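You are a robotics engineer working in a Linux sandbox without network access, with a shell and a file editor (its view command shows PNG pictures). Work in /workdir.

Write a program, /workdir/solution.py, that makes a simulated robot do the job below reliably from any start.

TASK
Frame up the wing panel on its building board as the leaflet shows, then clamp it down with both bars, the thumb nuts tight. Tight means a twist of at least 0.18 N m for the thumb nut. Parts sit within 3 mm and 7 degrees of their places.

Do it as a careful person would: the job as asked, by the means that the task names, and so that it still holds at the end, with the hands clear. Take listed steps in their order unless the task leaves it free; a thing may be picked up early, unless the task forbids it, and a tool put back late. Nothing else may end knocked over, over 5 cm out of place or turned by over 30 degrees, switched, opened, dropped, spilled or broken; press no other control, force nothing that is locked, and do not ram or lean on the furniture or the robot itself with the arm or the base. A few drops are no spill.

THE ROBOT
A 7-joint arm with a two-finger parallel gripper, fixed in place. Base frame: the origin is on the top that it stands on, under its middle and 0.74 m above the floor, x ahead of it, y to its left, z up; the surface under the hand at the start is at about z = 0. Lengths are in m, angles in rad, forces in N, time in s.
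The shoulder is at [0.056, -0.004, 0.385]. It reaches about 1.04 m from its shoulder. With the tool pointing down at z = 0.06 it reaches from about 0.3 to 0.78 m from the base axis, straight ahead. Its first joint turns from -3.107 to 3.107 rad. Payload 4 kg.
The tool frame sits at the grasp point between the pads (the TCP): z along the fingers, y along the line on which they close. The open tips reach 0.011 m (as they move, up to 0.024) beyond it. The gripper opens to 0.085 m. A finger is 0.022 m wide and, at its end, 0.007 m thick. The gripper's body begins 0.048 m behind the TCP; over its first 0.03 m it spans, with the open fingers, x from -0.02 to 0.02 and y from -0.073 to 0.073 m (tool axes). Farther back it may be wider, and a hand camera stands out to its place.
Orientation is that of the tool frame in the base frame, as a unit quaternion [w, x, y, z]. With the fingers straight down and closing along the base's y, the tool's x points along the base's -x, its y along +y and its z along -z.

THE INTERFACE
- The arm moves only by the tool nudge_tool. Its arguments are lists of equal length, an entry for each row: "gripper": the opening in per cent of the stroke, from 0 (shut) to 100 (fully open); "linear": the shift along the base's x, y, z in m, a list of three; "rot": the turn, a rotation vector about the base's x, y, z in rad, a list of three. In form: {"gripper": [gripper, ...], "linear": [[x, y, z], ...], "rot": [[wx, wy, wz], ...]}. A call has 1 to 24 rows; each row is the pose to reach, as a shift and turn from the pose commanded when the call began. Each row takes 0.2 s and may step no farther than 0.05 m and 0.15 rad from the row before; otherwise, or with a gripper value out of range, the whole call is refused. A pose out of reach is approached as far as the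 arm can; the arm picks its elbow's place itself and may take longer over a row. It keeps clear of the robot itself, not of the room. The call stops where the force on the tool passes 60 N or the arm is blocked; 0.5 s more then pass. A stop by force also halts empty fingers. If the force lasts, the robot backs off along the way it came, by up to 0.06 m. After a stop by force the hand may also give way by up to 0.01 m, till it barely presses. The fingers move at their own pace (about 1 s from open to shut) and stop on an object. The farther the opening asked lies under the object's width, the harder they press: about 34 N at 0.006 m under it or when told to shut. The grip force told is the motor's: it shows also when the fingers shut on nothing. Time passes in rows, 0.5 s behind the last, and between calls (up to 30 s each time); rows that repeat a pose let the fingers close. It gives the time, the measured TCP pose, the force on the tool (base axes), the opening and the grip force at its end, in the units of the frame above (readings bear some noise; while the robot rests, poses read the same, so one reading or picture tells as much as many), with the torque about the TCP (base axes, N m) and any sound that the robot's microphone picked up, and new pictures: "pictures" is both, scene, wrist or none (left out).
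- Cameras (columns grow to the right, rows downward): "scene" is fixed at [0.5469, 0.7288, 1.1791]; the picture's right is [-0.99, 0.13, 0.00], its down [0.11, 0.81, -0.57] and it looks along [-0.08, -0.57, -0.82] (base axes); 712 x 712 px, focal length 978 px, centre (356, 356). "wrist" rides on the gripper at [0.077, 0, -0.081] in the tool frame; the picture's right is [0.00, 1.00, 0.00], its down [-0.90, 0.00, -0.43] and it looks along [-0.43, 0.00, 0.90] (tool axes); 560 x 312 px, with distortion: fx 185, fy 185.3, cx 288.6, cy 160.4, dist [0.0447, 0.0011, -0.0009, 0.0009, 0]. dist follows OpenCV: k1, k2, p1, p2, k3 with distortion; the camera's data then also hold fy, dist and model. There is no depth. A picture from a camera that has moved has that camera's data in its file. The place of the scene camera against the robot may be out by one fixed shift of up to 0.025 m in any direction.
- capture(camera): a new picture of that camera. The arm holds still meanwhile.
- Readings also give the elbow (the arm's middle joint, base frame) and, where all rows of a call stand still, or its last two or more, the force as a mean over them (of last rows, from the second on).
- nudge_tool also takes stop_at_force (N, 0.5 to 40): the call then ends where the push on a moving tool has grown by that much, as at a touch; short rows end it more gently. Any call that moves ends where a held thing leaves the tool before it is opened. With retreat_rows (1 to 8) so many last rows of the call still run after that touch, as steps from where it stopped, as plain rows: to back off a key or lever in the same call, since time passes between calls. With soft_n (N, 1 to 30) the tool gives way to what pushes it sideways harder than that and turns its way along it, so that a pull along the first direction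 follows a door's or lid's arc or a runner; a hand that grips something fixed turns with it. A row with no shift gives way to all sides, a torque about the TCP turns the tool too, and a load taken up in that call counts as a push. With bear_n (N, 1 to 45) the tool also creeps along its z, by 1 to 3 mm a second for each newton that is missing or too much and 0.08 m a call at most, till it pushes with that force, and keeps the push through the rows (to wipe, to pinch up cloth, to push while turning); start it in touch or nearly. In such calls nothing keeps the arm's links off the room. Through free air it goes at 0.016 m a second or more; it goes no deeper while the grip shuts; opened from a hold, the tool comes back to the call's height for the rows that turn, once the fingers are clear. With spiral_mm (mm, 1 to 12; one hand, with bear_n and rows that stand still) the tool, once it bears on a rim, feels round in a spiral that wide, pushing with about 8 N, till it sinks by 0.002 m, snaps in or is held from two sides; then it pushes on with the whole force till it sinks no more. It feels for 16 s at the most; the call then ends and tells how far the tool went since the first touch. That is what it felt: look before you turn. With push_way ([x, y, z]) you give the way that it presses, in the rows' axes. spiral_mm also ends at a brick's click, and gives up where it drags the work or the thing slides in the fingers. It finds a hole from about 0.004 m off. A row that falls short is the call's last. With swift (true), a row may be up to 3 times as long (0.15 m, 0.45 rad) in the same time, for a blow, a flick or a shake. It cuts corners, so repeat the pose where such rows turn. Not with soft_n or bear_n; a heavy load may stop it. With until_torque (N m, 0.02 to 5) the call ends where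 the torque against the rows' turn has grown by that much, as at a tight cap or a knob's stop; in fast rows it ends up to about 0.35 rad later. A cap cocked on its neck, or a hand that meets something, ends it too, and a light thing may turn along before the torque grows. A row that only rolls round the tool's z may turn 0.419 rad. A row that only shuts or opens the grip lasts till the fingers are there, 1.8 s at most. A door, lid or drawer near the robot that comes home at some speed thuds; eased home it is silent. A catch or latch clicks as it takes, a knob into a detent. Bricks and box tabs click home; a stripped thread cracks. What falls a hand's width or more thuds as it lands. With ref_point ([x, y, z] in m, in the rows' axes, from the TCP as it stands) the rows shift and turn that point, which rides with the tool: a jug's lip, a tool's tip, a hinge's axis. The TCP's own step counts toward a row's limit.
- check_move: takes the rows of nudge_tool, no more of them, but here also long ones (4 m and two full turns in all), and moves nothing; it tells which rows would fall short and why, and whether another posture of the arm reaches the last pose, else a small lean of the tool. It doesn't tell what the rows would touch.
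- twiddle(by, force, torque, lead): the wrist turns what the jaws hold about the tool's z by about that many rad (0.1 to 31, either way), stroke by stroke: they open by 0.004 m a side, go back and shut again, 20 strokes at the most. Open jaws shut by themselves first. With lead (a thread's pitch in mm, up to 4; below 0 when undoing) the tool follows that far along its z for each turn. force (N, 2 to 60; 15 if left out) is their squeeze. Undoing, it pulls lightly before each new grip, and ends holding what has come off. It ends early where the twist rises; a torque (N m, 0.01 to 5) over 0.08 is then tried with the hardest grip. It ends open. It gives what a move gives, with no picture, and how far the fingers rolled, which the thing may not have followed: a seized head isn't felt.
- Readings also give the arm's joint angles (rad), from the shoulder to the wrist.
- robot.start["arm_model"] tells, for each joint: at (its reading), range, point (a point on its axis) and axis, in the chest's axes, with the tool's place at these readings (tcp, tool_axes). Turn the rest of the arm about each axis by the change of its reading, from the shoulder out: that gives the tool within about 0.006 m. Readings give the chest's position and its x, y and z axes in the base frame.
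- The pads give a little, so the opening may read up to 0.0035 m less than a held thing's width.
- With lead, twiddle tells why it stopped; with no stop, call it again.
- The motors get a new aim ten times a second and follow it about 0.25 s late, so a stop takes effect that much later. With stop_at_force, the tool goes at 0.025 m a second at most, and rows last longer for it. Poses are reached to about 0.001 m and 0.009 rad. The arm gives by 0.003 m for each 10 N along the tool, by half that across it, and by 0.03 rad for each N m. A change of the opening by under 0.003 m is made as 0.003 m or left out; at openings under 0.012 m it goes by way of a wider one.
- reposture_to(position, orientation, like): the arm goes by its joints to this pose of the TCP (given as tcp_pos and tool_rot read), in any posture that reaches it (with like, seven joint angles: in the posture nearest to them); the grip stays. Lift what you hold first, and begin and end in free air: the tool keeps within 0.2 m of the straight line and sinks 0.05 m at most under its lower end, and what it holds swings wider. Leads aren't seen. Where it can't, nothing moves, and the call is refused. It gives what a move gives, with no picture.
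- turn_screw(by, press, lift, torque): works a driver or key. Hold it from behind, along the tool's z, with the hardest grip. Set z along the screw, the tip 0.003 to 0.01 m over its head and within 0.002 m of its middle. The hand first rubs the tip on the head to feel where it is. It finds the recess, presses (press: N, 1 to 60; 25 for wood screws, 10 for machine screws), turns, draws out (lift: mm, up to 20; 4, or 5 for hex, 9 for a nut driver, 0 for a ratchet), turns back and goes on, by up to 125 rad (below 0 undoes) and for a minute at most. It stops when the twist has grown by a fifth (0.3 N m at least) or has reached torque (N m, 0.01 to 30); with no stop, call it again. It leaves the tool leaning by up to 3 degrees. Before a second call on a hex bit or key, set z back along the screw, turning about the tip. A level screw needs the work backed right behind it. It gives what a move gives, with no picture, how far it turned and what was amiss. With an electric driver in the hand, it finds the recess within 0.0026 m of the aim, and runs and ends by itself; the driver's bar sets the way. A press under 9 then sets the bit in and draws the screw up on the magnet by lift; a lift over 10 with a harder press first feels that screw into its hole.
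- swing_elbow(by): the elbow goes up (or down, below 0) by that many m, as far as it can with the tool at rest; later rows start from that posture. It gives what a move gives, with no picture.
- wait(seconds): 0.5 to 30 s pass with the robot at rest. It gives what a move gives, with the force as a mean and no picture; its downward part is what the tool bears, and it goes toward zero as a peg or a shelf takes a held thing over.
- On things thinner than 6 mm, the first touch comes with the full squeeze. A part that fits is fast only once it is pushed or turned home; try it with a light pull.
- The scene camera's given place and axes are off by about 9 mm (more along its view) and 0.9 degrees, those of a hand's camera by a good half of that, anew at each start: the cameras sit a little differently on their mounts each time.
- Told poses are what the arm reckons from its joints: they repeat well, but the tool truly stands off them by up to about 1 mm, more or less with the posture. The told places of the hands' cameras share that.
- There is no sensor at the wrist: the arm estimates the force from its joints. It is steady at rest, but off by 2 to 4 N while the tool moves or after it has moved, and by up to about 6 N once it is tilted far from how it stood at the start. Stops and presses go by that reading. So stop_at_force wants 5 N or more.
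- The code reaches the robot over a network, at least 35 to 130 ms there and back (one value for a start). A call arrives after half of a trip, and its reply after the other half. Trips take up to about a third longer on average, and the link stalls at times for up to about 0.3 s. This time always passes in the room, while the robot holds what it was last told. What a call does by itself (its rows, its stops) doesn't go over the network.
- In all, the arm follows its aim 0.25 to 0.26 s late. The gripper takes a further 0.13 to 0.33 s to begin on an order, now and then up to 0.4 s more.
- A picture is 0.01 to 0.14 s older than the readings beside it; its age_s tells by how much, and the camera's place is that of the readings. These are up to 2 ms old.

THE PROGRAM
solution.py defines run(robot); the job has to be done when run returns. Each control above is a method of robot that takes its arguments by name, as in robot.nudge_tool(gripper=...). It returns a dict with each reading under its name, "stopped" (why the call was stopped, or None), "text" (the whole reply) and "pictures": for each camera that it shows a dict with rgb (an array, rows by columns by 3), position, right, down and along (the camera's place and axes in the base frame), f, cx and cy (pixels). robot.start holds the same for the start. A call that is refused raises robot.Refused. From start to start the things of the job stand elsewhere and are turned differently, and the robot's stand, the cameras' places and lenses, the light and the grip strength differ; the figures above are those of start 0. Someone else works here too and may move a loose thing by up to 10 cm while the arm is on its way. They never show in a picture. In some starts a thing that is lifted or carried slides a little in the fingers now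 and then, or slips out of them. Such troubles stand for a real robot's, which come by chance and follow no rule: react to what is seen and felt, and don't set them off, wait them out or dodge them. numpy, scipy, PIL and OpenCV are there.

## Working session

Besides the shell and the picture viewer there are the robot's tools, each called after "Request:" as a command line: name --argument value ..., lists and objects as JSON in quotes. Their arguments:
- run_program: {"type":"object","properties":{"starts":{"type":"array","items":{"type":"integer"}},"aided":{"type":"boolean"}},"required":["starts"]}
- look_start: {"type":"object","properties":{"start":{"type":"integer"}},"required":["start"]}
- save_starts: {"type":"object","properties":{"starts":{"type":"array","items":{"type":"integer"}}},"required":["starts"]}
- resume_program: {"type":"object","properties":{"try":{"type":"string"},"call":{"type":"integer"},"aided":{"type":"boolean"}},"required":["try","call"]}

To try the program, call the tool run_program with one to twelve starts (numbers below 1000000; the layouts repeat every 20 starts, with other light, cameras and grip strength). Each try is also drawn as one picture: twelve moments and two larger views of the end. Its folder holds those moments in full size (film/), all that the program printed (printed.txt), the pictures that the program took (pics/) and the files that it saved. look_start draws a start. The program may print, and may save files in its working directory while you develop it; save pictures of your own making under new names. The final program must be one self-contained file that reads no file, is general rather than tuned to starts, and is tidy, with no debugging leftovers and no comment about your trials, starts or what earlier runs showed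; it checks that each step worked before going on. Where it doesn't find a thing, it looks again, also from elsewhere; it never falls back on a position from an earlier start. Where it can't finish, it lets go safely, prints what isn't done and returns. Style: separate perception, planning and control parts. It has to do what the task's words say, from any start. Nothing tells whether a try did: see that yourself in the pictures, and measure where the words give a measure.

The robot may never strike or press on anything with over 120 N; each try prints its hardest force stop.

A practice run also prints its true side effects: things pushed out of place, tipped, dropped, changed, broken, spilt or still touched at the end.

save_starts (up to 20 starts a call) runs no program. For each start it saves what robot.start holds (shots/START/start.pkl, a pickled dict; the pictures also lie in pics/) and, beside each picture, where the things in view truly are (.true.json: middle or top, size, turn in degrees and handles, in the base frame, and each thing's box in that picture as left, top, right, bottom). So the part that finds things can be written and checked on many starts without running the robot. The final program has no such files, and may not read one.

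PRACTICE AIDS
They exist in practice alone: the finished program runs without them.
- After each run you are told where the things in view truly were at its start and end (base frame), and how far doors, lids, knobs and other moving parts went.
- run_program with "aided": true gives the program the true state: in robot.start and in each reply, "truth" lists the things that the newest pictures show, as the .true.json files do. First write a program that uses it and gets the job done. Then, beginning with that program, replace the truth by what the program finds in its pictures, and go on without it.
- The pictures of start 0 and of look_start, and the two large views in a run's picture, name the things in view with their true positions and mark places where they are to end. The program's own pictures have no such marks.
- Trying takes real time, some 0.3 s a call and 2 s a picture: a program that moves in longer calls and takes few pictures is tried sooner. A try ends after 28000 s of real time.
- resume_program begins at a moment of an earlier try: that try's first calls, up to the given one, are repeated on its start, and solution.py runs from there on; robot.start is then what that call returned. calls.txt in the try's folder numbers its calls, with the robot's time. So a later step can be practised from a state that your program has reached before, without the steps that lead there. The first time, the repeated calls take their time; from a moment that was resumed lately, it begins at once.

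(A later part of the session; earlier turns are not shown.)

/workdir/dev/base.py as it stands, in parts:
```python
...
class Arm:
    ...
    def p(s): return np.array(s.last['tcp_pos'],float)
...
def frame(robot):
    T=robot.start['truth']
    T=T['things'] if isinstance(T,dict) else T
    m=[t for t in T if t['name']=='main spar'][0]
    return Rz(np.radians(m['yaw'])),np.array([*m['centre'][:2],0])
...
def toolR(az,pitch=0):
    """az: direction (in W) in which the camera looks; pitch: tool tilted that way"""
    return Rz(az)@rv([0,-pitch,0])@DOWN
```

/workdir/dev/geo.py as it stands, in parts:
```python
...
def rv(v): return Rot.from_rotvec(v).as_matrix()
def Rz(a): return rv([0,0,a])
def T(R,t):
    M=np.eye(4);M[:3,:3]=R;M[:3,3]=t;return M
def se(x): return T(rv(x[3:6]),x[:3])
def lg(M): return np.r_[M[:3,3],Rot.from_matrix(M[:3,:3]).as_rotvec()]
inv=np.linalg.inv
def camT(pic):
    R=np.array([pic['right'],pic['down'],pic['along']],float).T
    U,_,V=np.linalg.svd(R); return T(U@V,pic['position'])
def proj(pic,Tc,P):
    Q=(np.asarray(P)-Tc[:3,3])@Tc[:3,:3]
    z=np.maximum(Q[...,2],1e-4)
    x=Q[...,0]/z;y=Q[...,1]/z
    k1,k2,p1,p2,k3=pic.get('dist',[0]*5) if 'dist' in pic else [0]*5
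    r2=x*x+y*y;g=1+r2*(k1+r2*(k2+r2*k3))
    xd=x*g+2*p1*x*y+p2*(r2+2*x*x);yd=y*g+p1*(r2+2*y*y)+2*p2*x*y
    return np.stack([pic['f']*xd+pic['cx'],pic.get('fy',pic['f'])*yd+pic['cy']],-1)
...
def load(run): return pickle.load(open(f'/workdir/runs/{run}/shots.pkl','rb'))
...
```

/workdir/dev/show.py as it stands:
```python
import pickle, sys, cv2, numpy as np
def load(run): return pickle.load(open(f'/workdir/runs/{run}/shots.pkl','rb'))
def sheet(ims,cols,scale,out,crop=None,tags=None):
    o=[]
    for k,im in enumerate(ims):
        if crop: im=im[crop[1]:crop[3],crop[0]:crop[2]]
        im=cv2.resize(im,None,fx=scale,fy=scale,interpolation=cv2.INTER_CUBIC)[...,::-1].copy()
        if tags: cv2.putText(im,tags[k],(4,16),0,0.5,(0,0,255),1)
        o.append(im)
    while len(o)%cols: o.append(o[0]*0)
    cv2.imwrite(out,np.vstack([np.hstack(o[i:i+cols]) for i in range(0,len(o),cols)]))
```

View /workdir/v/a.png

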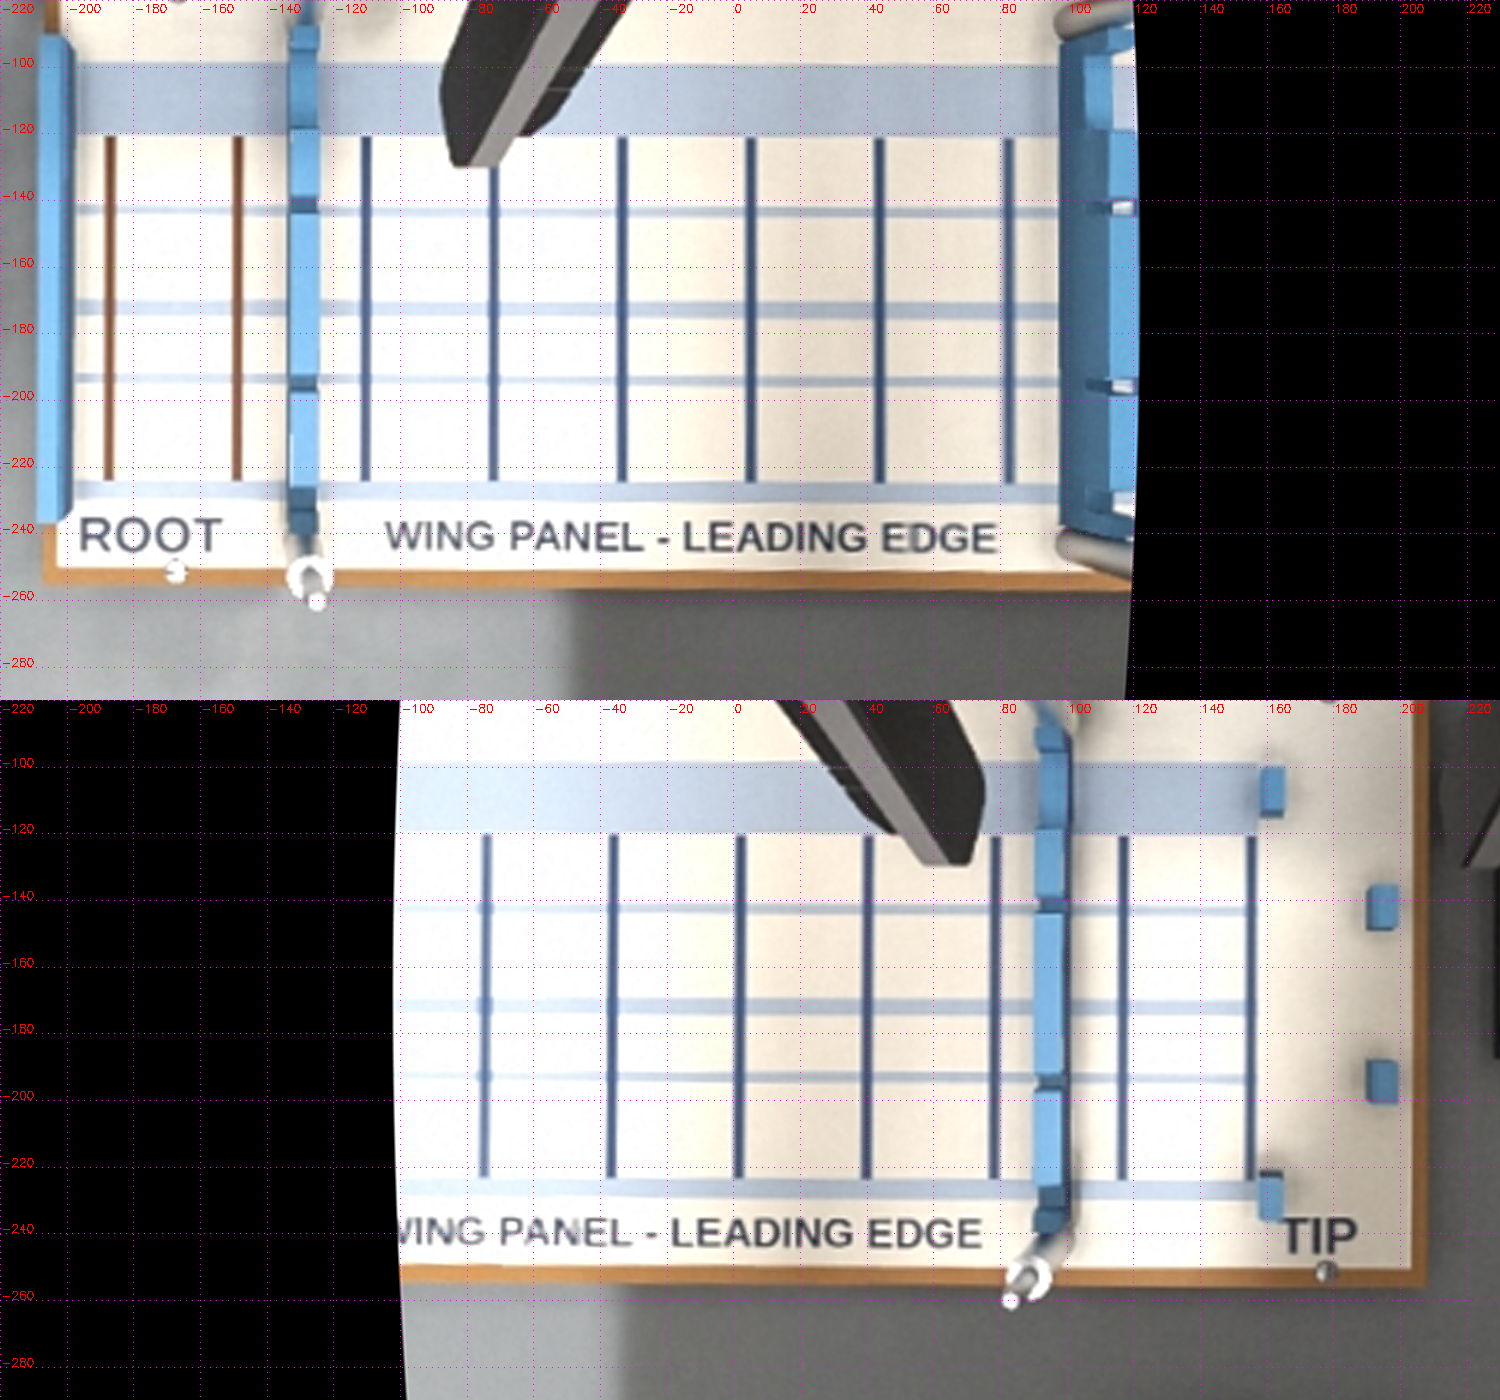

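```bash
cd /workdir && cat > dev/planfit.py <<'E'
from geo import *
from scipy.optimize import least_squares
from scipy.ndimage import map_coordinates, gaussian_filter1d
ZB=0.012
RIBU=-0.187+0.038*np.arange(10)
# line features: (axis, offset index, width, range)
P0=dict(ms=-0.0215,st=0.0005,rs=0.0295,le=-0.054,te=0.062,**{f'r{i}':RIBU[i] for i in range(10)})
WID=dict(ms=0.003,st=0.005,rs=0.003,le=0.006,te=0.022)
def samples():
    out=[]
    for i in range(10):
        for v in np.arange(-0.047,0.048,0.004):
            if min(abs(v-P0[k]) for k in('ms','st','rs'))>0.004: out.append((f'r{i}',0,v,0.003))
    for k in ('ms','st','rs','le','te'):
        for u in np.arange(-0.183,0.152,0.004):
            if np.abs(u-RIBU).min()>0.005 and min(abs(u+0.13),abs(u-0.098))>0.008: out.append((k,1,u,WID[k]))
    return out
SM=samples()
KEY=[s[0] for s in SM];AX=np.array([s[1] for s in SM]);TT=np.array([s[2] for s in SM]);WW=np.array([s[3] for s in SM])
def pts(P):
    o=np.array([P[k] for k in KEY])
    X=np.where(AX[:,None]==0,np.c_[o,TT],np.c_[TT,o]);return np.c_[X,np.full(len(X),ZB)]
NN=np.where(AX[:,None]==0,[1.,0,0],[0,1.,0])
def measure(pic,Tc,P,rng):
    X=pts(P); g=pic['rgb'][...,0].astype(np.float32)
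    g=(g/255)**1.0
    c=proj(pic,Tc,X); px=np.linalg.norm(proj(pic,Tc,X+NN*1e-3)-c,axis=1)  # px per mm
    s=np.arange(-rng,rng+1e-9,0.0001)
    tang=np.cross(NN,[0,0,1.])
    def prof(off):
        acc=0
        for t in (-0.0012,0,0.0012):
            q=proj(pic,Tc,X[:,None]+tang[:,None]*t+NN[:,None]*(s[None,:]+off[:,None])[...,None])
            acc=acc+map_coordinates(g,[q[...,1],q[...,0]],order=1,mode='nearest')
        return acc/3
    d=np.maximum(0.0006,0.0008/np.maximum(px,0.2))
    a=prof(-WW/2-d)-prof(-WW/2+d); b=prof(WW/2+d)-prof(WW/2-d)
    sc=gaussian_filter1d(a+b,4,axis=1); k=sc.argmax(1); r=np.arange(len(k))
    kk=np.clip(k,1,len(s)-2); y0,y1,y2=sc[r,kk-1],sc[r,kk],sc[r,kk+1]
    off=s[kk]+0.0001*np.clip(0.5*(y0-y2)/(y0-2*y1+y2-1e-12),-1,1)
    h,w=g.shape
    Q=(X-Tc[:3,3])@Tc[:3,:3]
    ok=(k>0)&(k<len(s)-1)&(np.minimum(a[r,k],b[r,k])>0.03)&(np.minimum(a[r,k],b[r,k])>0.55*np.maximum(a[r,k],b[r,k]))&(c[:,0]>4)&(c[:,0]<w-5)&(c[:,1]>4)&(c[:,1]<h-5)&(px>0.5)&(Q[:,2]>0.03)&(np.hypot(Q[:,0],Q[:,1])<2*Q[:,2])
    m=proj(pic,Tc,X+NN*off[:,None]); t=proj(pic,Tc,X+NN*off[:,None]+tang*1e-3)-m; t/=np.linalg.norm(t,axis=1)[:,None]+1e-12
    return ok,m,np.c_[-t[:,1],t[:,0]]
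def fitpose(pic,Tc,P,rngs=(0.008,0.004,0.002,0.0015)):
    for rng in rngs:
        ok,m,n=measure(pic,Tc,P,rng); X=pts(P)[ok]
        if ok.sum()<30: return None,None
        f=lambda x:np.r_[((proj(pic,Tc@se(x),X)-m[ok])*n[ok]).sum(1),x*[10,10,10,5,5,5]]
        r=least_squares(f,np.zeros(6),loss='cauchy',f_scale=max(0.25,rng*150),x_scale=0.001); Tc=Tc@se(r.x)
    return Tc,(ok,m,n,r.fun[:-6])
if __name__=='__main__':
    S=load('004_start7'); TB=T(Rz(-np.pi/2),[0.435-0.1725,0.174,0])
    res=[]
    for i,s in enumerate(S):
        T0=inv(TB)@camT(s['pic']); Tc,o=fitpose(s['pic'],T0,P0)
        if Tc is None: continue
        print(i,s['tag'],o[0].sum(),'med %.3f'%np.median(abs(o[3])),1000*lg(inv(T0)@Tc))
E
cd dev && python3 planfit.py
```

```text
0 top_-0.3 187 med 0.083 [-0.8641  0.0711  0.2054 -1.7323  9.1038 -2.6344]
1 top_-0.15 369 med 0.126 [-0.6972 -0.7697  1.7846 -3.2021  4.3755 -3.0709]
2 top_0 436 med 0.126 [-0.5181 -0.5134  2.1328 -1.8037  2.8048 -3.9866]
3 top_0.15 324 med 0.137 [-0.4793 -0.2289  1.8458 -1.8724  2.6178 -4.0388]
4 top_0.3 114 med 0.110 [-0.2744  0.856   0.851  -0.7986 -1.7104 -7.5299]
7 topb_0 37 med 0.078 [-0.412  -0.8508  2.5814 -1.3388  1.8263 -3.7036]
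8 topb_-0.15 46 med 0.047 [-0.3746 -0.8716  2.6622 -0.8604  2.313  -4.3271]
10 n_-0.3 128 med 0.087 [-0.6589 -0.9012  0.4531 -7.1448  9.5883 -3.2373]
11 n_-0.15 346 med 0.111 [-0.8479 -0.6881  2.4026 -3.6936  4.0688 -2.5983]
12 n_0 406 med 0.087 [-0.7591 -1.0746  2.2234 -4.598   3.3109 -3.1928]
13 n_0.15 279 med 0.128 [-0.5262 -1.2302  1.9546 -4.1224  2.7224 -3.8622]
14 n_0.3 72 med 0.041 [ -0.6203   1.604    1.1112   0.4492  -0.7184 -12.3294]
15 w_0.38 111 med 0.066 [-25.6291   9.1089   4.9411  35.5053  94.6805  39.9598]
16 w_0.3 155 med 0.152 [-5.1143  3.0122  1.5994  1.7392  2.8064 -4.7753]
17 w_0.2 157 med 0.189 [-5.3805  2.6232  2.444   0.0818  4.3919 -3.341 ]
18 w_0.1 127 med 0.155 [-5.7469  1.918   5.1515 -6.9723  5.9057 -4.3063]
19 w_0 152 med 0.153 [-6.2285  2.0104  4.4661 -5.6961  7.1343 -4.3566]
20 w_-0.1 158 med 0.152 [-5.552   3.0529  2.2726  1.5631  5.0623 -3.8754]
21 w_-0.2 173 med 0.185 [-5.9195  2.8602  2.7551  0.9979  6.5295 -3.3265]
23 wb_-0.1 72 med 0.089 [ -3.8831   0.5625   2.4398 -10.4722 -10.2914  -3.5158]
24 wb_0.2 178 med 0.065 [-6.0353  1.5725  4.0588 -4.8164  3.1379 -4.2898]
25 wb_0.3 167 med 0.061 [-6.4435  2.0295  3.6897 -4.4974  3.6972 -3.8719]
26 e_0.2 85 med 0.110 [  2.685   -6.484    0.7093  -5.1649 -24.4445 -16.1888]
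27 e_0.1 84 med 0.083 [  3.1702  -7.0983   0.344   -8.6291 -26.2611 -17.8636]
28 e_0 103 med 0.103 [ -0.3058  -5.605    0.4898  -1.7588 -11.4367 -11.5676]
29 e_-0.1 114 med 0.104 [  0.5061  -5.8182   0.5294  -2.8761 -15.3809 -12.225 ]
30 e_-0.2 138 med 0.121 [  2.326   -6.0071   1.8553  -5.1594 -23.5534 -13.6193]
31 e_-0.3 179 med 0.124 [-3.4902 -5.5023 -1.3143  0.4864  1.5368 -4.0633]
34 eb_-0.3 53 med 0.065 [-1.9428 -3.8367  1.4564  1.9815 -5.069   2.6339]
35 eb_-0.2 190 med 0.073 [-2.8775 -5.0866  0.5453 -0.4975 -0.8182 -2.3714]
36 eb_0.1 73 med 0.080 [-5.476  -6.1339 -1.9828 -6.2866 16.3631 -1.425 ]
```

```bash
cd /workdir && cat > dev/kin.py <<'E'
from geo import *
class Kin:
    def __init__(s,start):
        m=start['arm_model']; s.q0=np.array(m['at']); s.pt=np.array(m['point']); s.ax=np.array(m['axis']); s.ax/=np.linalg.norm(s.ax,axis=1)[:,None]
        U,_,V=np.linalg.svd(np.array(m['tool_axes']).T); s.M=T(U@V,m['tcp'])
        U,_,V=np.linalg.svd(np.array(start['chest axes']).T); s.C=T(U@V,start['chest position']); s.rng=np.array(m['range'])
    def fk(s,q,jac=False):
        A=s.C.copy();J=[]
        for i in range(7):
            J.append((A[:3,:3]@s.ax[i],A[:3,:3]@s.pt[i]+A[:3,3]))
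            R=rv(s.ax[i]*(q[i]-s.q0[i])); A=A@T(R,s.pt[i]-R@s.pt[i])
        A=A@s.M
        if jac: return A,np.array([np.r_[np.cross(a,A[:3,3]-p),a] for a,p in J]).T,J
        return A
E
cat > dev/ba1.py <<'E'
from planfit import *
from kin import Kin
S=load('004_start7'); TB0=T(Rz(-np.pi/2),[0.435-0.1725,0.174,0])
K=Kin(pickle.load(open('/workdir/shots/7/start.pkl','rb')))
print(lg(K.fk(np.zeros(7)))); print([ (a.round(3),p.round(4)) for a,p in K.fk(np.zeros(7),True)[2]])
for s in S[::4]: print(1000*lg(inv(K.fk(s['q']))@T(s['R'],s['p'])))
obs=[]
X0=se(np.array([-3.,-3.,2.,-3,3,-4])*1e-3); TB0=TB0@se(np.array([0,-2.5e-3,0,0,0,0]))
P=dict(P0); keys=[k for k in P0 if k not in('r4','st')]
def model(x,s,mode):
    Tt=camT(s['pic'])
    if mode>=1:
        J=K.fk(s['q'],True); d=J[1]@x[12:19]; p=J[0][:3,3]
        Tt=T(np.eye(3),p+d[:3])@T(rv(d[3:]),np.zeros(3))@T(np.eye(3),-p)@Tt
    return inv(TB0@se(x[6:12]))@Tt@X0@se(x[:6])
def intr(pic,x):
    return dict(pic,f=pic['f']*(1+x[19]),fy=pic['fy']*(1+x[20]),cx=pic['cx']+100*x[21],cy=pic['cy']+100*x[22],dist=pic['dist']+np.array([x[23],x[24],x[25],x[26],0]))
x=np.zeros(27+len(keys))
for it,(mode,ci,rng) in enumerate([(0,0,0.005),(0,0,0.002),(1,0,0.002),(0,1,0.002),(1,1,0.002),(1,1,0.0015)]):
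    PP=lambda x:{**P0,**{k:P0[k]+x[27+i] for i,k in enumerate(keys)}}
    obs=[]
    for s in S:
        ok,m,n=measure(intr(s['pic'],x),model(x,s,1),PP(x),rng)
        if ok.sum()>40: obs.append((s,ok,m[ok],n[ok]))
    w=np.r_[np.zeros(12),np.full(7,100 if mode else 1e6),np.full(8,1 if ci else 1e6),np.zeros(len(keys))]
    def f(x):
        X=pts(PP(x)); return np.concatenate([((proj(intr(s['pic'],x),model(x,s,mode),X[ok])-m)*n).sum(1) for s,ok,m,n in obs]+[w*x])
    if not mode: x[12:19]=0
    r=least_squares(f,x,loss='soft_l1',f_scale=0.2,x_scale=1e-3,max_nfev=15); x=r.x
    print(mode,ci,len(r.fun),'med',np.median(abs(r.fun)),'\nX',1000*lg(X0@se(x[:6])),'\nB',1000*lg(TB0@se(x[6:12])),'\ndq',1000*x[12:19],'\nK',x[19:27]); print({k:round(1000*float(v),2) for k,v in PP(x).items()})
pickle.dump([dict(pic=intr(s['pic'],x),T=model(x,s,1),tag=s['tag']) for s in S],open('/workdir/dev/cal004.pkl','wb'))
E
cd dev && time python3 ba1.py
```

```text
[ 0.06    0.0013  1.4294 -0.0001  0.     -3.1414]
[(array([0., 0., 1.]), array([0.06  , 0.    , 0.2564])), (array([-0.,  1.,  0.]), array([ 0.06  , -0.0054,  0.3847])), (array([ 0.,  0., -1.]), array([ 0.06  , -0.0117,  0.5951])), (array([-0.,  1.,  0.]), array([ 0.06  , -0.0054,  0.8055])), (array([-0.,  0., -1.]), array([0.06  , 0.001 , 1.0139])), (array([-0.,  1.,  0.]), array([0.06  , 0.0011, 1.1199])), (array([-0.,  0., -1.]), array([0.06  , 0.0013, 1.2873]))]
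[-0.0173 -0.165   0.2989  0.6385 -0.0837  0.0787]
[ 0.344   0.4171  0.1487 -0.2181  0.7264 -0.9932]
[ 0.5511  0.5737 -0.6254  0.6739 -1.6903 -2.433 ]
[ 0.6366  0.0714 -0.1771 -0.0124  0.0947 -0.8705]
[ 0.2666 -0.1524 -0.0716 -0.097   0.5349  1.2099]
[ 0.0903  0.7122  0.126  -1.9967  0.5363 -0.0295]
[-0.1808  0.289   0.044  -1.0894 -0.8339  0.5645]
[ 0.2018 -0.1464 -0.0944 -0.9494  0.3386 -2.3755]
[-0.1055  0.385  -0.2408 -0.5533  1.2117  0.8443]
[ 0.0513  0.2418  0.006   0.6208 -1.2992  0.5051]
0 0 4650 med 0.10530492312373355 
X [-4.949  -1.6539  1.895  -2.8346  3.4312 -3.7805] 
B [  261.0412   169.6963     0.1477    -1.3376     1.3672 -1570.6968] 
dq [ 0.  0. -0. -0. -0.  0.  0.] 
K [-0.  0. -0. -0.  0.  0. -0.  0.]
{'ms': -20.5, 'st': 0.5, 'rs': 29.46, 'le': -53.48, 'te': 62.69, 'r0': -186.96, 'r1': -148.95, 'r2': -110.98, 'r3': -72.97, 'r4': -35.0, 'r5': 3.02, 'r6': 41.02, 'r7': 79.03, 'r8': 117.03, 'r9': 154.99}
0 0 5290 med 0.10395513417275498 
X [-4.9435 -1.841   1.8887 -3.6441  3.3974 -3.8903] 
B [  261.0119   169.7007     0.1151    -0.6931     1.3489 -1570.6333] 
dq [-0.  0. -0.  0. -0.  0. -0.] 
K [ 0.  0. -0. -0.  0.  0.  0.  0.]
{'ms': -20.5, 'st': 0.5, 'rs': 29.47, 'le': -53.5, 'te': 62.72, 'r0': -187.01, 'r1': -148.99, 'r2': -111.02, 'r3': -72.97, 'r4': -35.0, 'r5': 3.02, 'r6': 41.03, 'r7': 79.04, 'r8': 117.03, 'r9': 155.01}
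1 0 5296 med 0.1078185365400261 
X [-3.9175 -1.9248  2.0839 -3.4009 -2.0506  6.9405] 
B [  260.9311   169.7954    -0.1548    -1.1733     1.2927 -1570.4288] 
dq [ 0.0655  0.2675  0.0025  0.0509  0.0574 -0.3745 12.1318] 
K [-0.  0. -0. -0.  0.  0.  0.  0.]
{'ms': -20.5, 'st': 0.5, 'rs': 29.46, 'le': -53.49, 'te': 62.71, 'r0': -186.99, 'r1': -148.98, 'r2': -111.02, 'r3': -72.96, 'r4': -35.0, 'r5': 3.01, 'r6': 41.01, 'r7': 78.95, 'r8': 116.92, 'r9': 154.91}
0 1 5295 med 0.10500161135399959 
X [-5.18   -2.5016  1.2767 -4.3205  3.2753 -3.8066] 
B [  260.963    169.6692    -0.1228    -0.5915     1.0048 -1570.584 ] 
dq [ 0. -0. -0.  0. -0.  0. -0.] 
K [ 0.0045  0.0055 -0.0026 -0.0044  0.0006  0.0002 -0.0003 -0.0001]
{'ms': -20.49, 'st': 0.5, 'rs': 29.46, 'le': -53.49, 'te': 62.7, 'r0': -187.04, 'r1': -149.01, 'r2': -111.04, 'r3': -72.99, 'r4': -35.0, 'r5': 3.02, 'r6': 41.01, 'r7': 79.04, 'r8': 117.05, 'r9': 155.02}
1 1 5295 med 0.10151002304226968 
X [-4.6764 -2.7072  1.5765 -3.9532  1.3083  1.2219] 
B [  260.9149   169.7208    -0.4786    -1.4397     1.1205 -1570.6179] 
dq [-0.1159  0.4329  0.1112 -0.0306  0.0814 -0.3906  5.6094] 
K [ 0.0045  0.006  -0.0019 -0.006   0.      0.0004 -0.0003  0.0003]
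{'ms': -20.48, 'st': 0.5, 'rs': 29.44, 'le': -53.46, 'te': 62.68, 'r0': -187.02, 'r1': -149.0, 'r2': -111.03, 'r3': -72.99, 'r4': -35.0, 'r5': 3.02, 'r6': 41.0, 'r7': 78.96, 'r8': 116.96, 'r9': 154.93}
1 1 5297 med 0.10188708721283463 
X [-4.6305 -2.7075  1.5782 -3.9531  1.0486  1.7518] 
B [  260.9156   169.7233    -0.4883    -1.4272     1.114  -1570.6022] 
dq [-0.1212  0.4387  0.1063 -0.032   0.0846 -0.4009  6.2049] 
K [ 0.0045  0.006  -0.0019 -0.006   0.      0.0004 -0.0003  0.0003]
{'ms': -20.48, 'st': 0.5, 'rs': 29.44, 'le': -53.46, 'te': 62.68, 'r0': -187.02, 'r1': -149.0, 'r2': -111.04, 'r3': -72.99, 'r4': -35.0, 'r5': 3.02, 'r6': 41.0, 'r7': 78.95, 'r8': 116.95, 'r9': 154.92}
real	0m14.317s
user	0m18.276s
sys	0m0.328s
```

```bash
cd /workdir && python3 -c "
import sys; sys.path.insert(0,'dev')
from show import *
S=load('004_start7')
for n,I in zip('ab',[(5,7,8),(23,24,36)]):
    sheet([S[i]['pic']['rgb'] for i in I],1,2.4,f'v/{n}.png',tags=[S[i]['tag'] for i in I],crop=(0,20,560,250))
"
```

```text
(no output)
```

View /workdir/v/a.png

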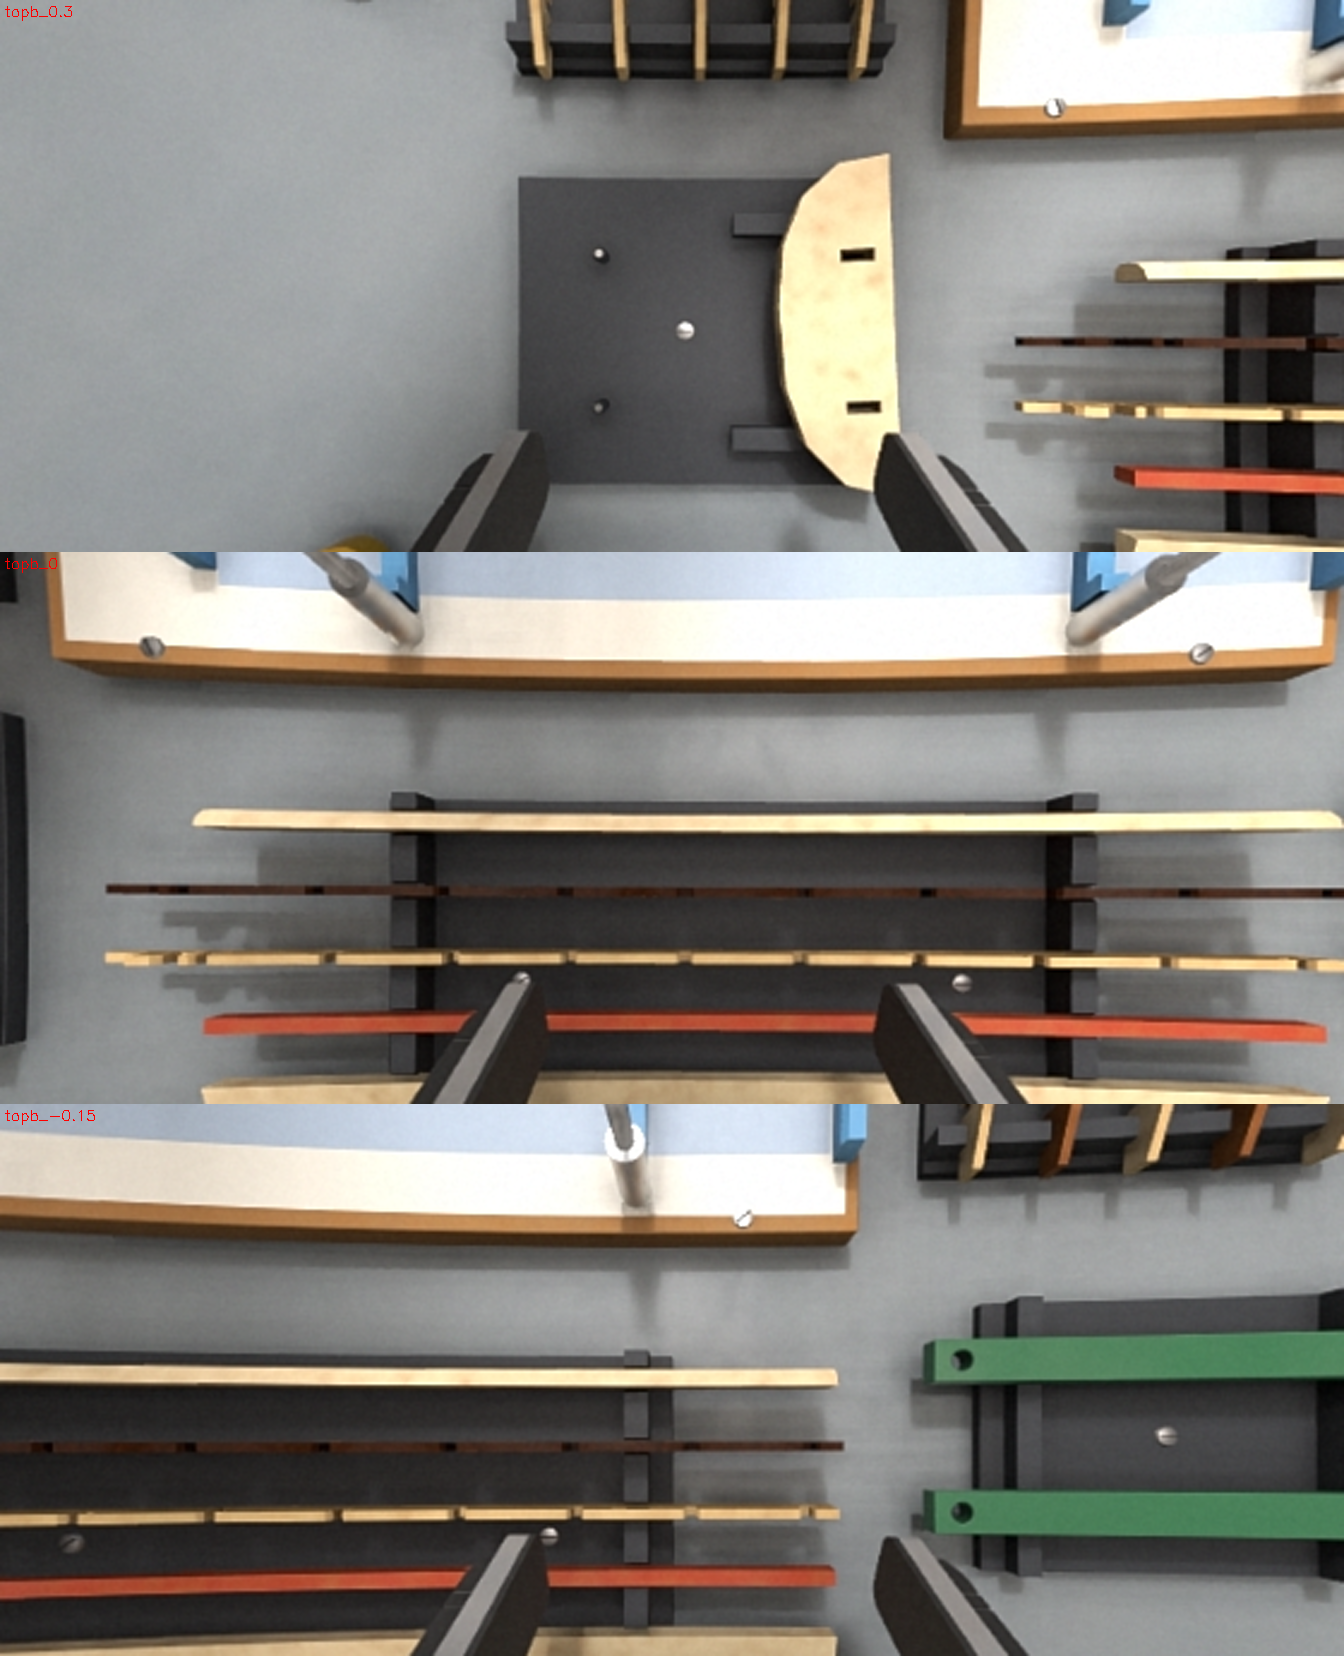

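View /workdir/v/b.png

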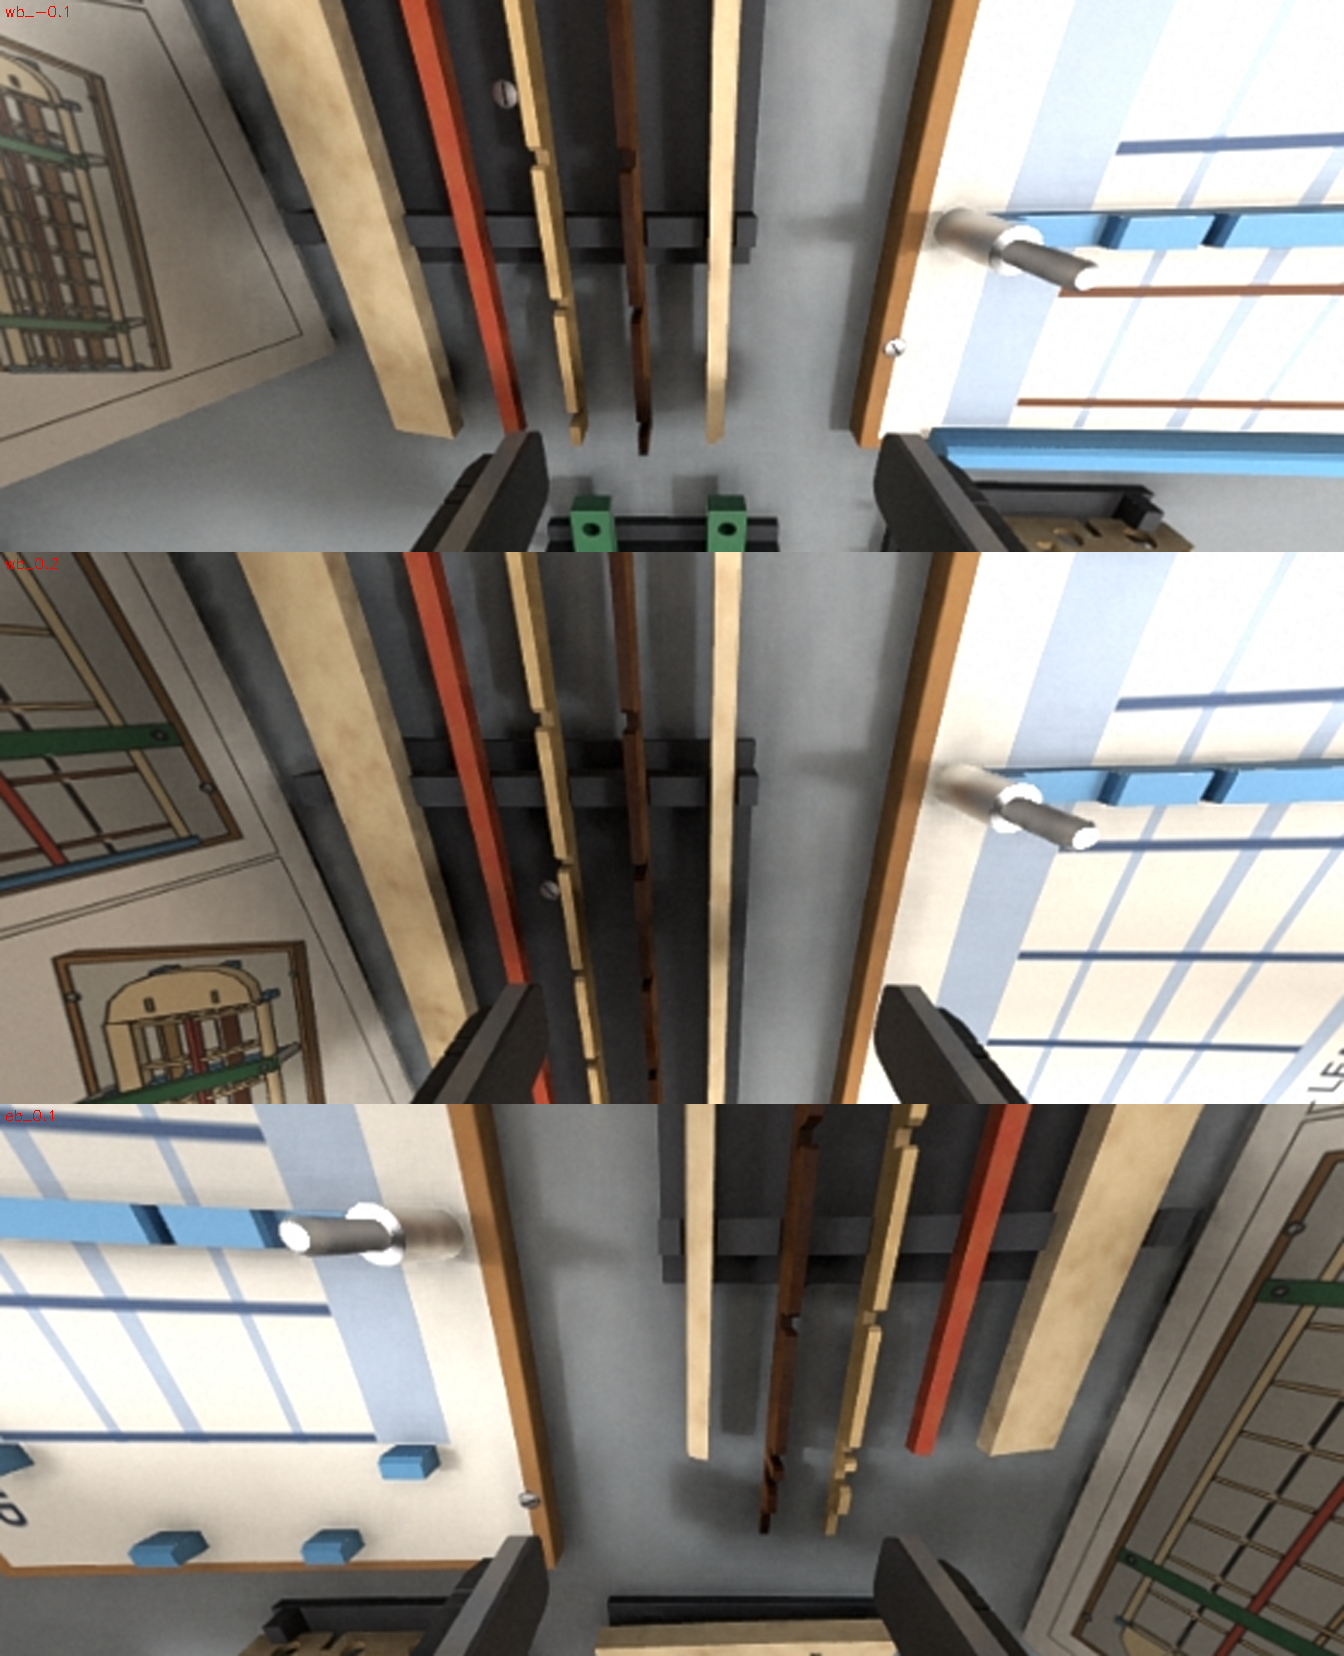

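```bash
cd /workdir && cat > dev/t1.py <<'E'
from kin import *
S=load('004_start7')
K=Kin(pickle.load(open('/workdir/shots/7/start.pkl','rb')))
A=np.array([lg(inv(K.fk(s['q']))@camT(s['pic'])) for s in S]); B=np.array([lg(inv(T(s['R'],s['p']))@camT(s['pic'])) for s in S])
print(A.mean(0),1000*A.std(0)); print(B.mean(0),1000*B.std(0))
print(se(B.mean(0)))
print(1000*np.array([K.fk(s['q'])[:3,3]-s['p'] for s in S]).std(0))
E
cd dev; python3 t1.py; cd ..
cat > dev/e3.py <<'E'
def run(robot):
    RW,tW=frame(robot); a=Arm(robot)
    def go(p,R,**k): return a.go(RW@np.array(p)+tW,RW@R,**k)
    go([0,-0.15,0.25],toolR(np.pi/2))
    go([0,-0.15,0.12],toolR(np.pi/2),hold=2)
    def rd(): return np.r_[a.p,Rot.from_matrix(a.R@R0.T).as_rotvec()]*1000
    R0=a.R; z=rd(); tot=np.zeros(6)
    def step(d,n=1,**k):
        d=np.array(d,float); tot[:]+=d
        a.last=robot.nudge_tool(gripper=[100]*n,linear=[(d[:3]/1000).tolist()]*n,rot=[(d[3:]/1000).tolist()]*n,**k)
        print(tot,(rd()-z).round(1),a.last['joint angles'],a.last['force'],a.last['time_s'])
    for i in range(2): step([0]*6)
    for ax,sz in((0,0.3),(1,0.3),(2,0.3),(5,2)):
        print('axis',ax)
        for sg in [1]*6+[-1]*8+[1]*2:
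            d=np.zeros(6); d[ax]=sg*sz; step(d)
    print('big')
    for d in ([20,0,0,0,0,0],[-20,0,0,0,0,0],[0,20,0,0,0,0],[0,-20,0,0,0,0],[0,0,20,0,0,0],[0,0,-20,0,0,0],[0,0,0,0,0,100],[0,0,0,0,0,-100]):
        step(d); step([0]*6,3)
    print(a.last['text'])
E
cat dev/base.py dev/e3.py > solution.py
```

```text
[ 0.077   0.     -0.0818 -0.3481 -0.3489  1.5434] [0.2834 0.3298 0.3097 1.2162 1.838  1.1054]
[ 0.0769  0.     -0.0817 -0.3479 -0.349   1.5437] [0.1964 0.1865 0.187  0.9224 1.8331 1.0642]
[[-0.0012 -0.9029 -0.4298  0.0769]
 [ 1.     -0.0009 -0.0009  0.    ]
 [ 0.0005 -0.4298  0.9029 -0.0817]
 [ 0.      0.      0.      1.    ]]
[0.3316 0.3555 0.2855]
```

Request:
run_program --starts '[6]' --aided true

```text
start 6: the program ran to its end; ended at 78 s after 84 calls; force stops 0; side effects: none; picture: runs/005_start6/film.png
truly, at the start (base frame, m): leading edge strip middle [0.567, -0.015, 0.017], turned -135.0 degrees; main spar middle [0.572, -0.043, 0.02], turned -135.0 degrees; rear spar middle [0.588, -0.059, 0.018], turned -135.0 degrees; top stringer middle [0.614, -0.063, 0.016], turned -135.0 degrees; trailing edge strip middle [0.636, -0.084, 0.016], turned -135.0 degrees; root rib middle [0.698, 0.285, 0.018], turned -135.0 degrees; root rib middle [0.66, 0.247, 0.018], turned -135.0 degrees; wing rib middle [0.717, 0.304, 0.018], turned -135.0 degrees; wing rib middle [0.679, 0.266, 0.018], turned -135.0 degrees; wing rib middle [0.641, 0.228, 0.018], turned -135.0 degrees; wing rib middle [0.296, -0.117, 0.018], turned -135.0 degrees; wing rib middle [0.277, -0.137, 0.018], turned -135.0 degrees; wing rib middle [0.258, -0.156, 0.018], turned -135.0 degrees; wing rib middle [0.239, -0.175, 0.018], turned -135.0 degrees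; wing rib middle [0.219, -0.194, 0.018], turned -135.0 degrees; wing tip block middle [0.382, -0.229, 0.017], turned -135.0 degrees
truly, at the end (base frame, m): leading edge strip middle [0.567, -0.015, 0.017], turned -135.0 degrees; main spar middle [0.572, -0.043, 0.02], turned -135.0 degrees; rear spar middle [0.588, -0.059, 0.018], turned -135.0 degrees; top stringer middle [0.614, -0.063, 0.016], turned -135.0 degrees; trailing edge strip middle [0.636, -0.084, 0.016], turned -135.0 degrees; root rib middle [0.698, 0.285, 0.018], turned -135.0 degrees; root rib middle [0.66, 0.247, 0.018], turned -135.0 degrees; wing rib middle [0.717, 0.304, 0.018], turned -135.0 degrees; wing rib middle [0.679, 0.266, 0.018], turned -135.0 degrees; wing rib middle [0.641, 0.228, 0.018], turned -135.0 degrees; wing rib middle [0.296, -0.117, 0.018], turned -135.0 degrees; wing rib middle [0.277, -0.137, 0.018], turned -135.0 degrees; wing rib middle [0.258, -0.156, 0.018], turned -135.0 degrees; wing rib middle [0.239, -0.175, 0.018], turned -135.0 degrees; wing rib middle [0.219, -0.194, 0.018], turned -135.0 degrees; wing tip block middle [0.382, -0.229, 0.017], turned -135.0 degrees
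  2.6  0. ] [0.909, 1.223, 1.391, 1.936, -1.293, 1.292, -2.972] [-0.9, -0.6, -1.8] 61.5
[20. -0. -0.  0.  0.  0.] [19.9  0.3 -0.4  0.   0.   0. ] [0.909, 1.222, 1.391, 1.937, -1.295, 1.29, -2.971] [-1.3, -0.8, -1.7] 62.8
[ 0. -0. -0.  0.  0.  0.] [ 0.  -0.3  0.   1.8 -0.8 -0. ] [0.935, 1.204, 1.395, 2.007, -1.299, 1.269, -2.929] [0.3, 0.0, -0.4] 63.6
[ 0. -0. -0.  0.  0.  0.] [ 0.1 -0.2 -0.1  0.   0.   0. ] [0.935, 1.206, 1.395, 2.005, -1.297, 1.271, -2.932] [0.7, -0.1, -0.4] 64.9
[ 0. 20. -0.  0.  0.  0.] [ 0.5 19.7  0.2 -2.6 -1.1  1.9] [0.983, 1.216, 1.403, 1.991, -1.3, 1.283, -2.986] [-0.5, -0.9, 0.0] 65.8
[ 0. 20. -0.  0.  0.  0.] [ 0.3 19.4  0.2  0.   0.   0. ] [0.979, 1.215, 1.401, 1.993, -1.3, 1.283, -2.985] [-0.6, -1.0, 0.1] 67.0
[ 0.  0. -0.  0.  0.  0.] [ 0.1  0.2 -0.1  0.8  1.8  0. ] [0.935, 1.208, 1.396, 2.005, -1.3, 1.274, -2.93] [-0.7, 1.7, 1.1] 67.9
[ 0.  0. -0.  0.  0.  0.] [-0.1 -0.3 -0.1  0.   0.   0. ] [0.935, 1.21, 1.398, 2.005, -1.299, 1.274, -2.93] [-0.8, 1.6, 0.8] 69.1
[ 0.  0. 20.  0.  0.  0.] [ 0.1  0.5 20.7 -2.6 -1.1  1.9] [0.949, 1.18, 1.442, 1.997, -1.255, 1.304, -2.948] [-1.0, -0.8, -0.9] 70.0
[ 0.  0. 20.  0.  0.  0.] [-0.3 -0.5 19.9  0.   0.   0. ] [0.948, 1.18, 1.44, 1.998, -1.255, 1.304, -2.946] [-1.5, 0.0, -1.1] 71.3
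[0. 0. 0. 0. 0. 0.] [-0.4 -0.7 -0.3 -1.8  0.8  0. ] [0.935, 1.213, 1.4, 2.005, -1.3, 1.278, -2.93] [-1.2, 2.3, 0.5] 72.1
[0. 0. 0. 0. 0. 0.] [-0.1 -0.4  0.2  0.   0.   0. ] [0.935, 1.211, 1.401, 2.005, -1.3, 1.278, -2.929] [-1.3, 2.2, 0.6] 73.4
[  0.   0.   0.   0.   0. 100.] [ 0.   0.1 -0.3  0.2 -0.1 96.2] [0.934, 1.201, 1.389, 2.005, -1.295, 1.264, -2.836] [-2.8, -0.6, 1.6] 74.2
[  0.   0.   0.   0.   0. 100.] [ 0.1  0.2 -0.1  0.2 -0.1 96.2] [0.934, 1.203, 1.389, 2.005, -1.295, 1.264, -2.838] [-2.8, -0.6, 1.7] 75.5
[0. 0. 0. 0. 0. 0.] [0.1 0.3 0.  0.  0.  0. ] [0.935, 1.206, 1.395, 2.005, -1.299, 1.271, -2.93] [-2.0, 0.4, 0.7] 76.4
[0. 0. 0. 0. 0. 0.] [ 0.1  0.3 -0.1  0.   0.   1.8] [0.935, 1.206, 1.395, 2.005, -1.299, 1.271, -2.929] [-2.0, 0.4, 0.6] 77.6
time_s: 77.6
tcp_pos: [0.4659, 0.0634, 0.1197]
tool_rot: [-0.002, 0.382, 0.924, 0.0]
force: [-2.0, 0.4, 0.6]
mean force: [-2.03, 0.48, 0.58]
torque: [-0.11, -0.47, -0.03]
width: 0.0851
grasp_force: 0.0
joint angles: [0.935, 1.206, 1.395, 2.005, -1.299, 1.271, -2.929]
elbow: [0.3031, 0.3122, 0.5289]
joints allow a turn about the tool's z of: [0.175, -6.283]
chest position: [-0.0001, 0.0, 0.385]
chest axes: [[1.0, 0.0, 0.0], [0.0, 1.0, 0.0], [0.0, 0.0, 1.0]]
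```

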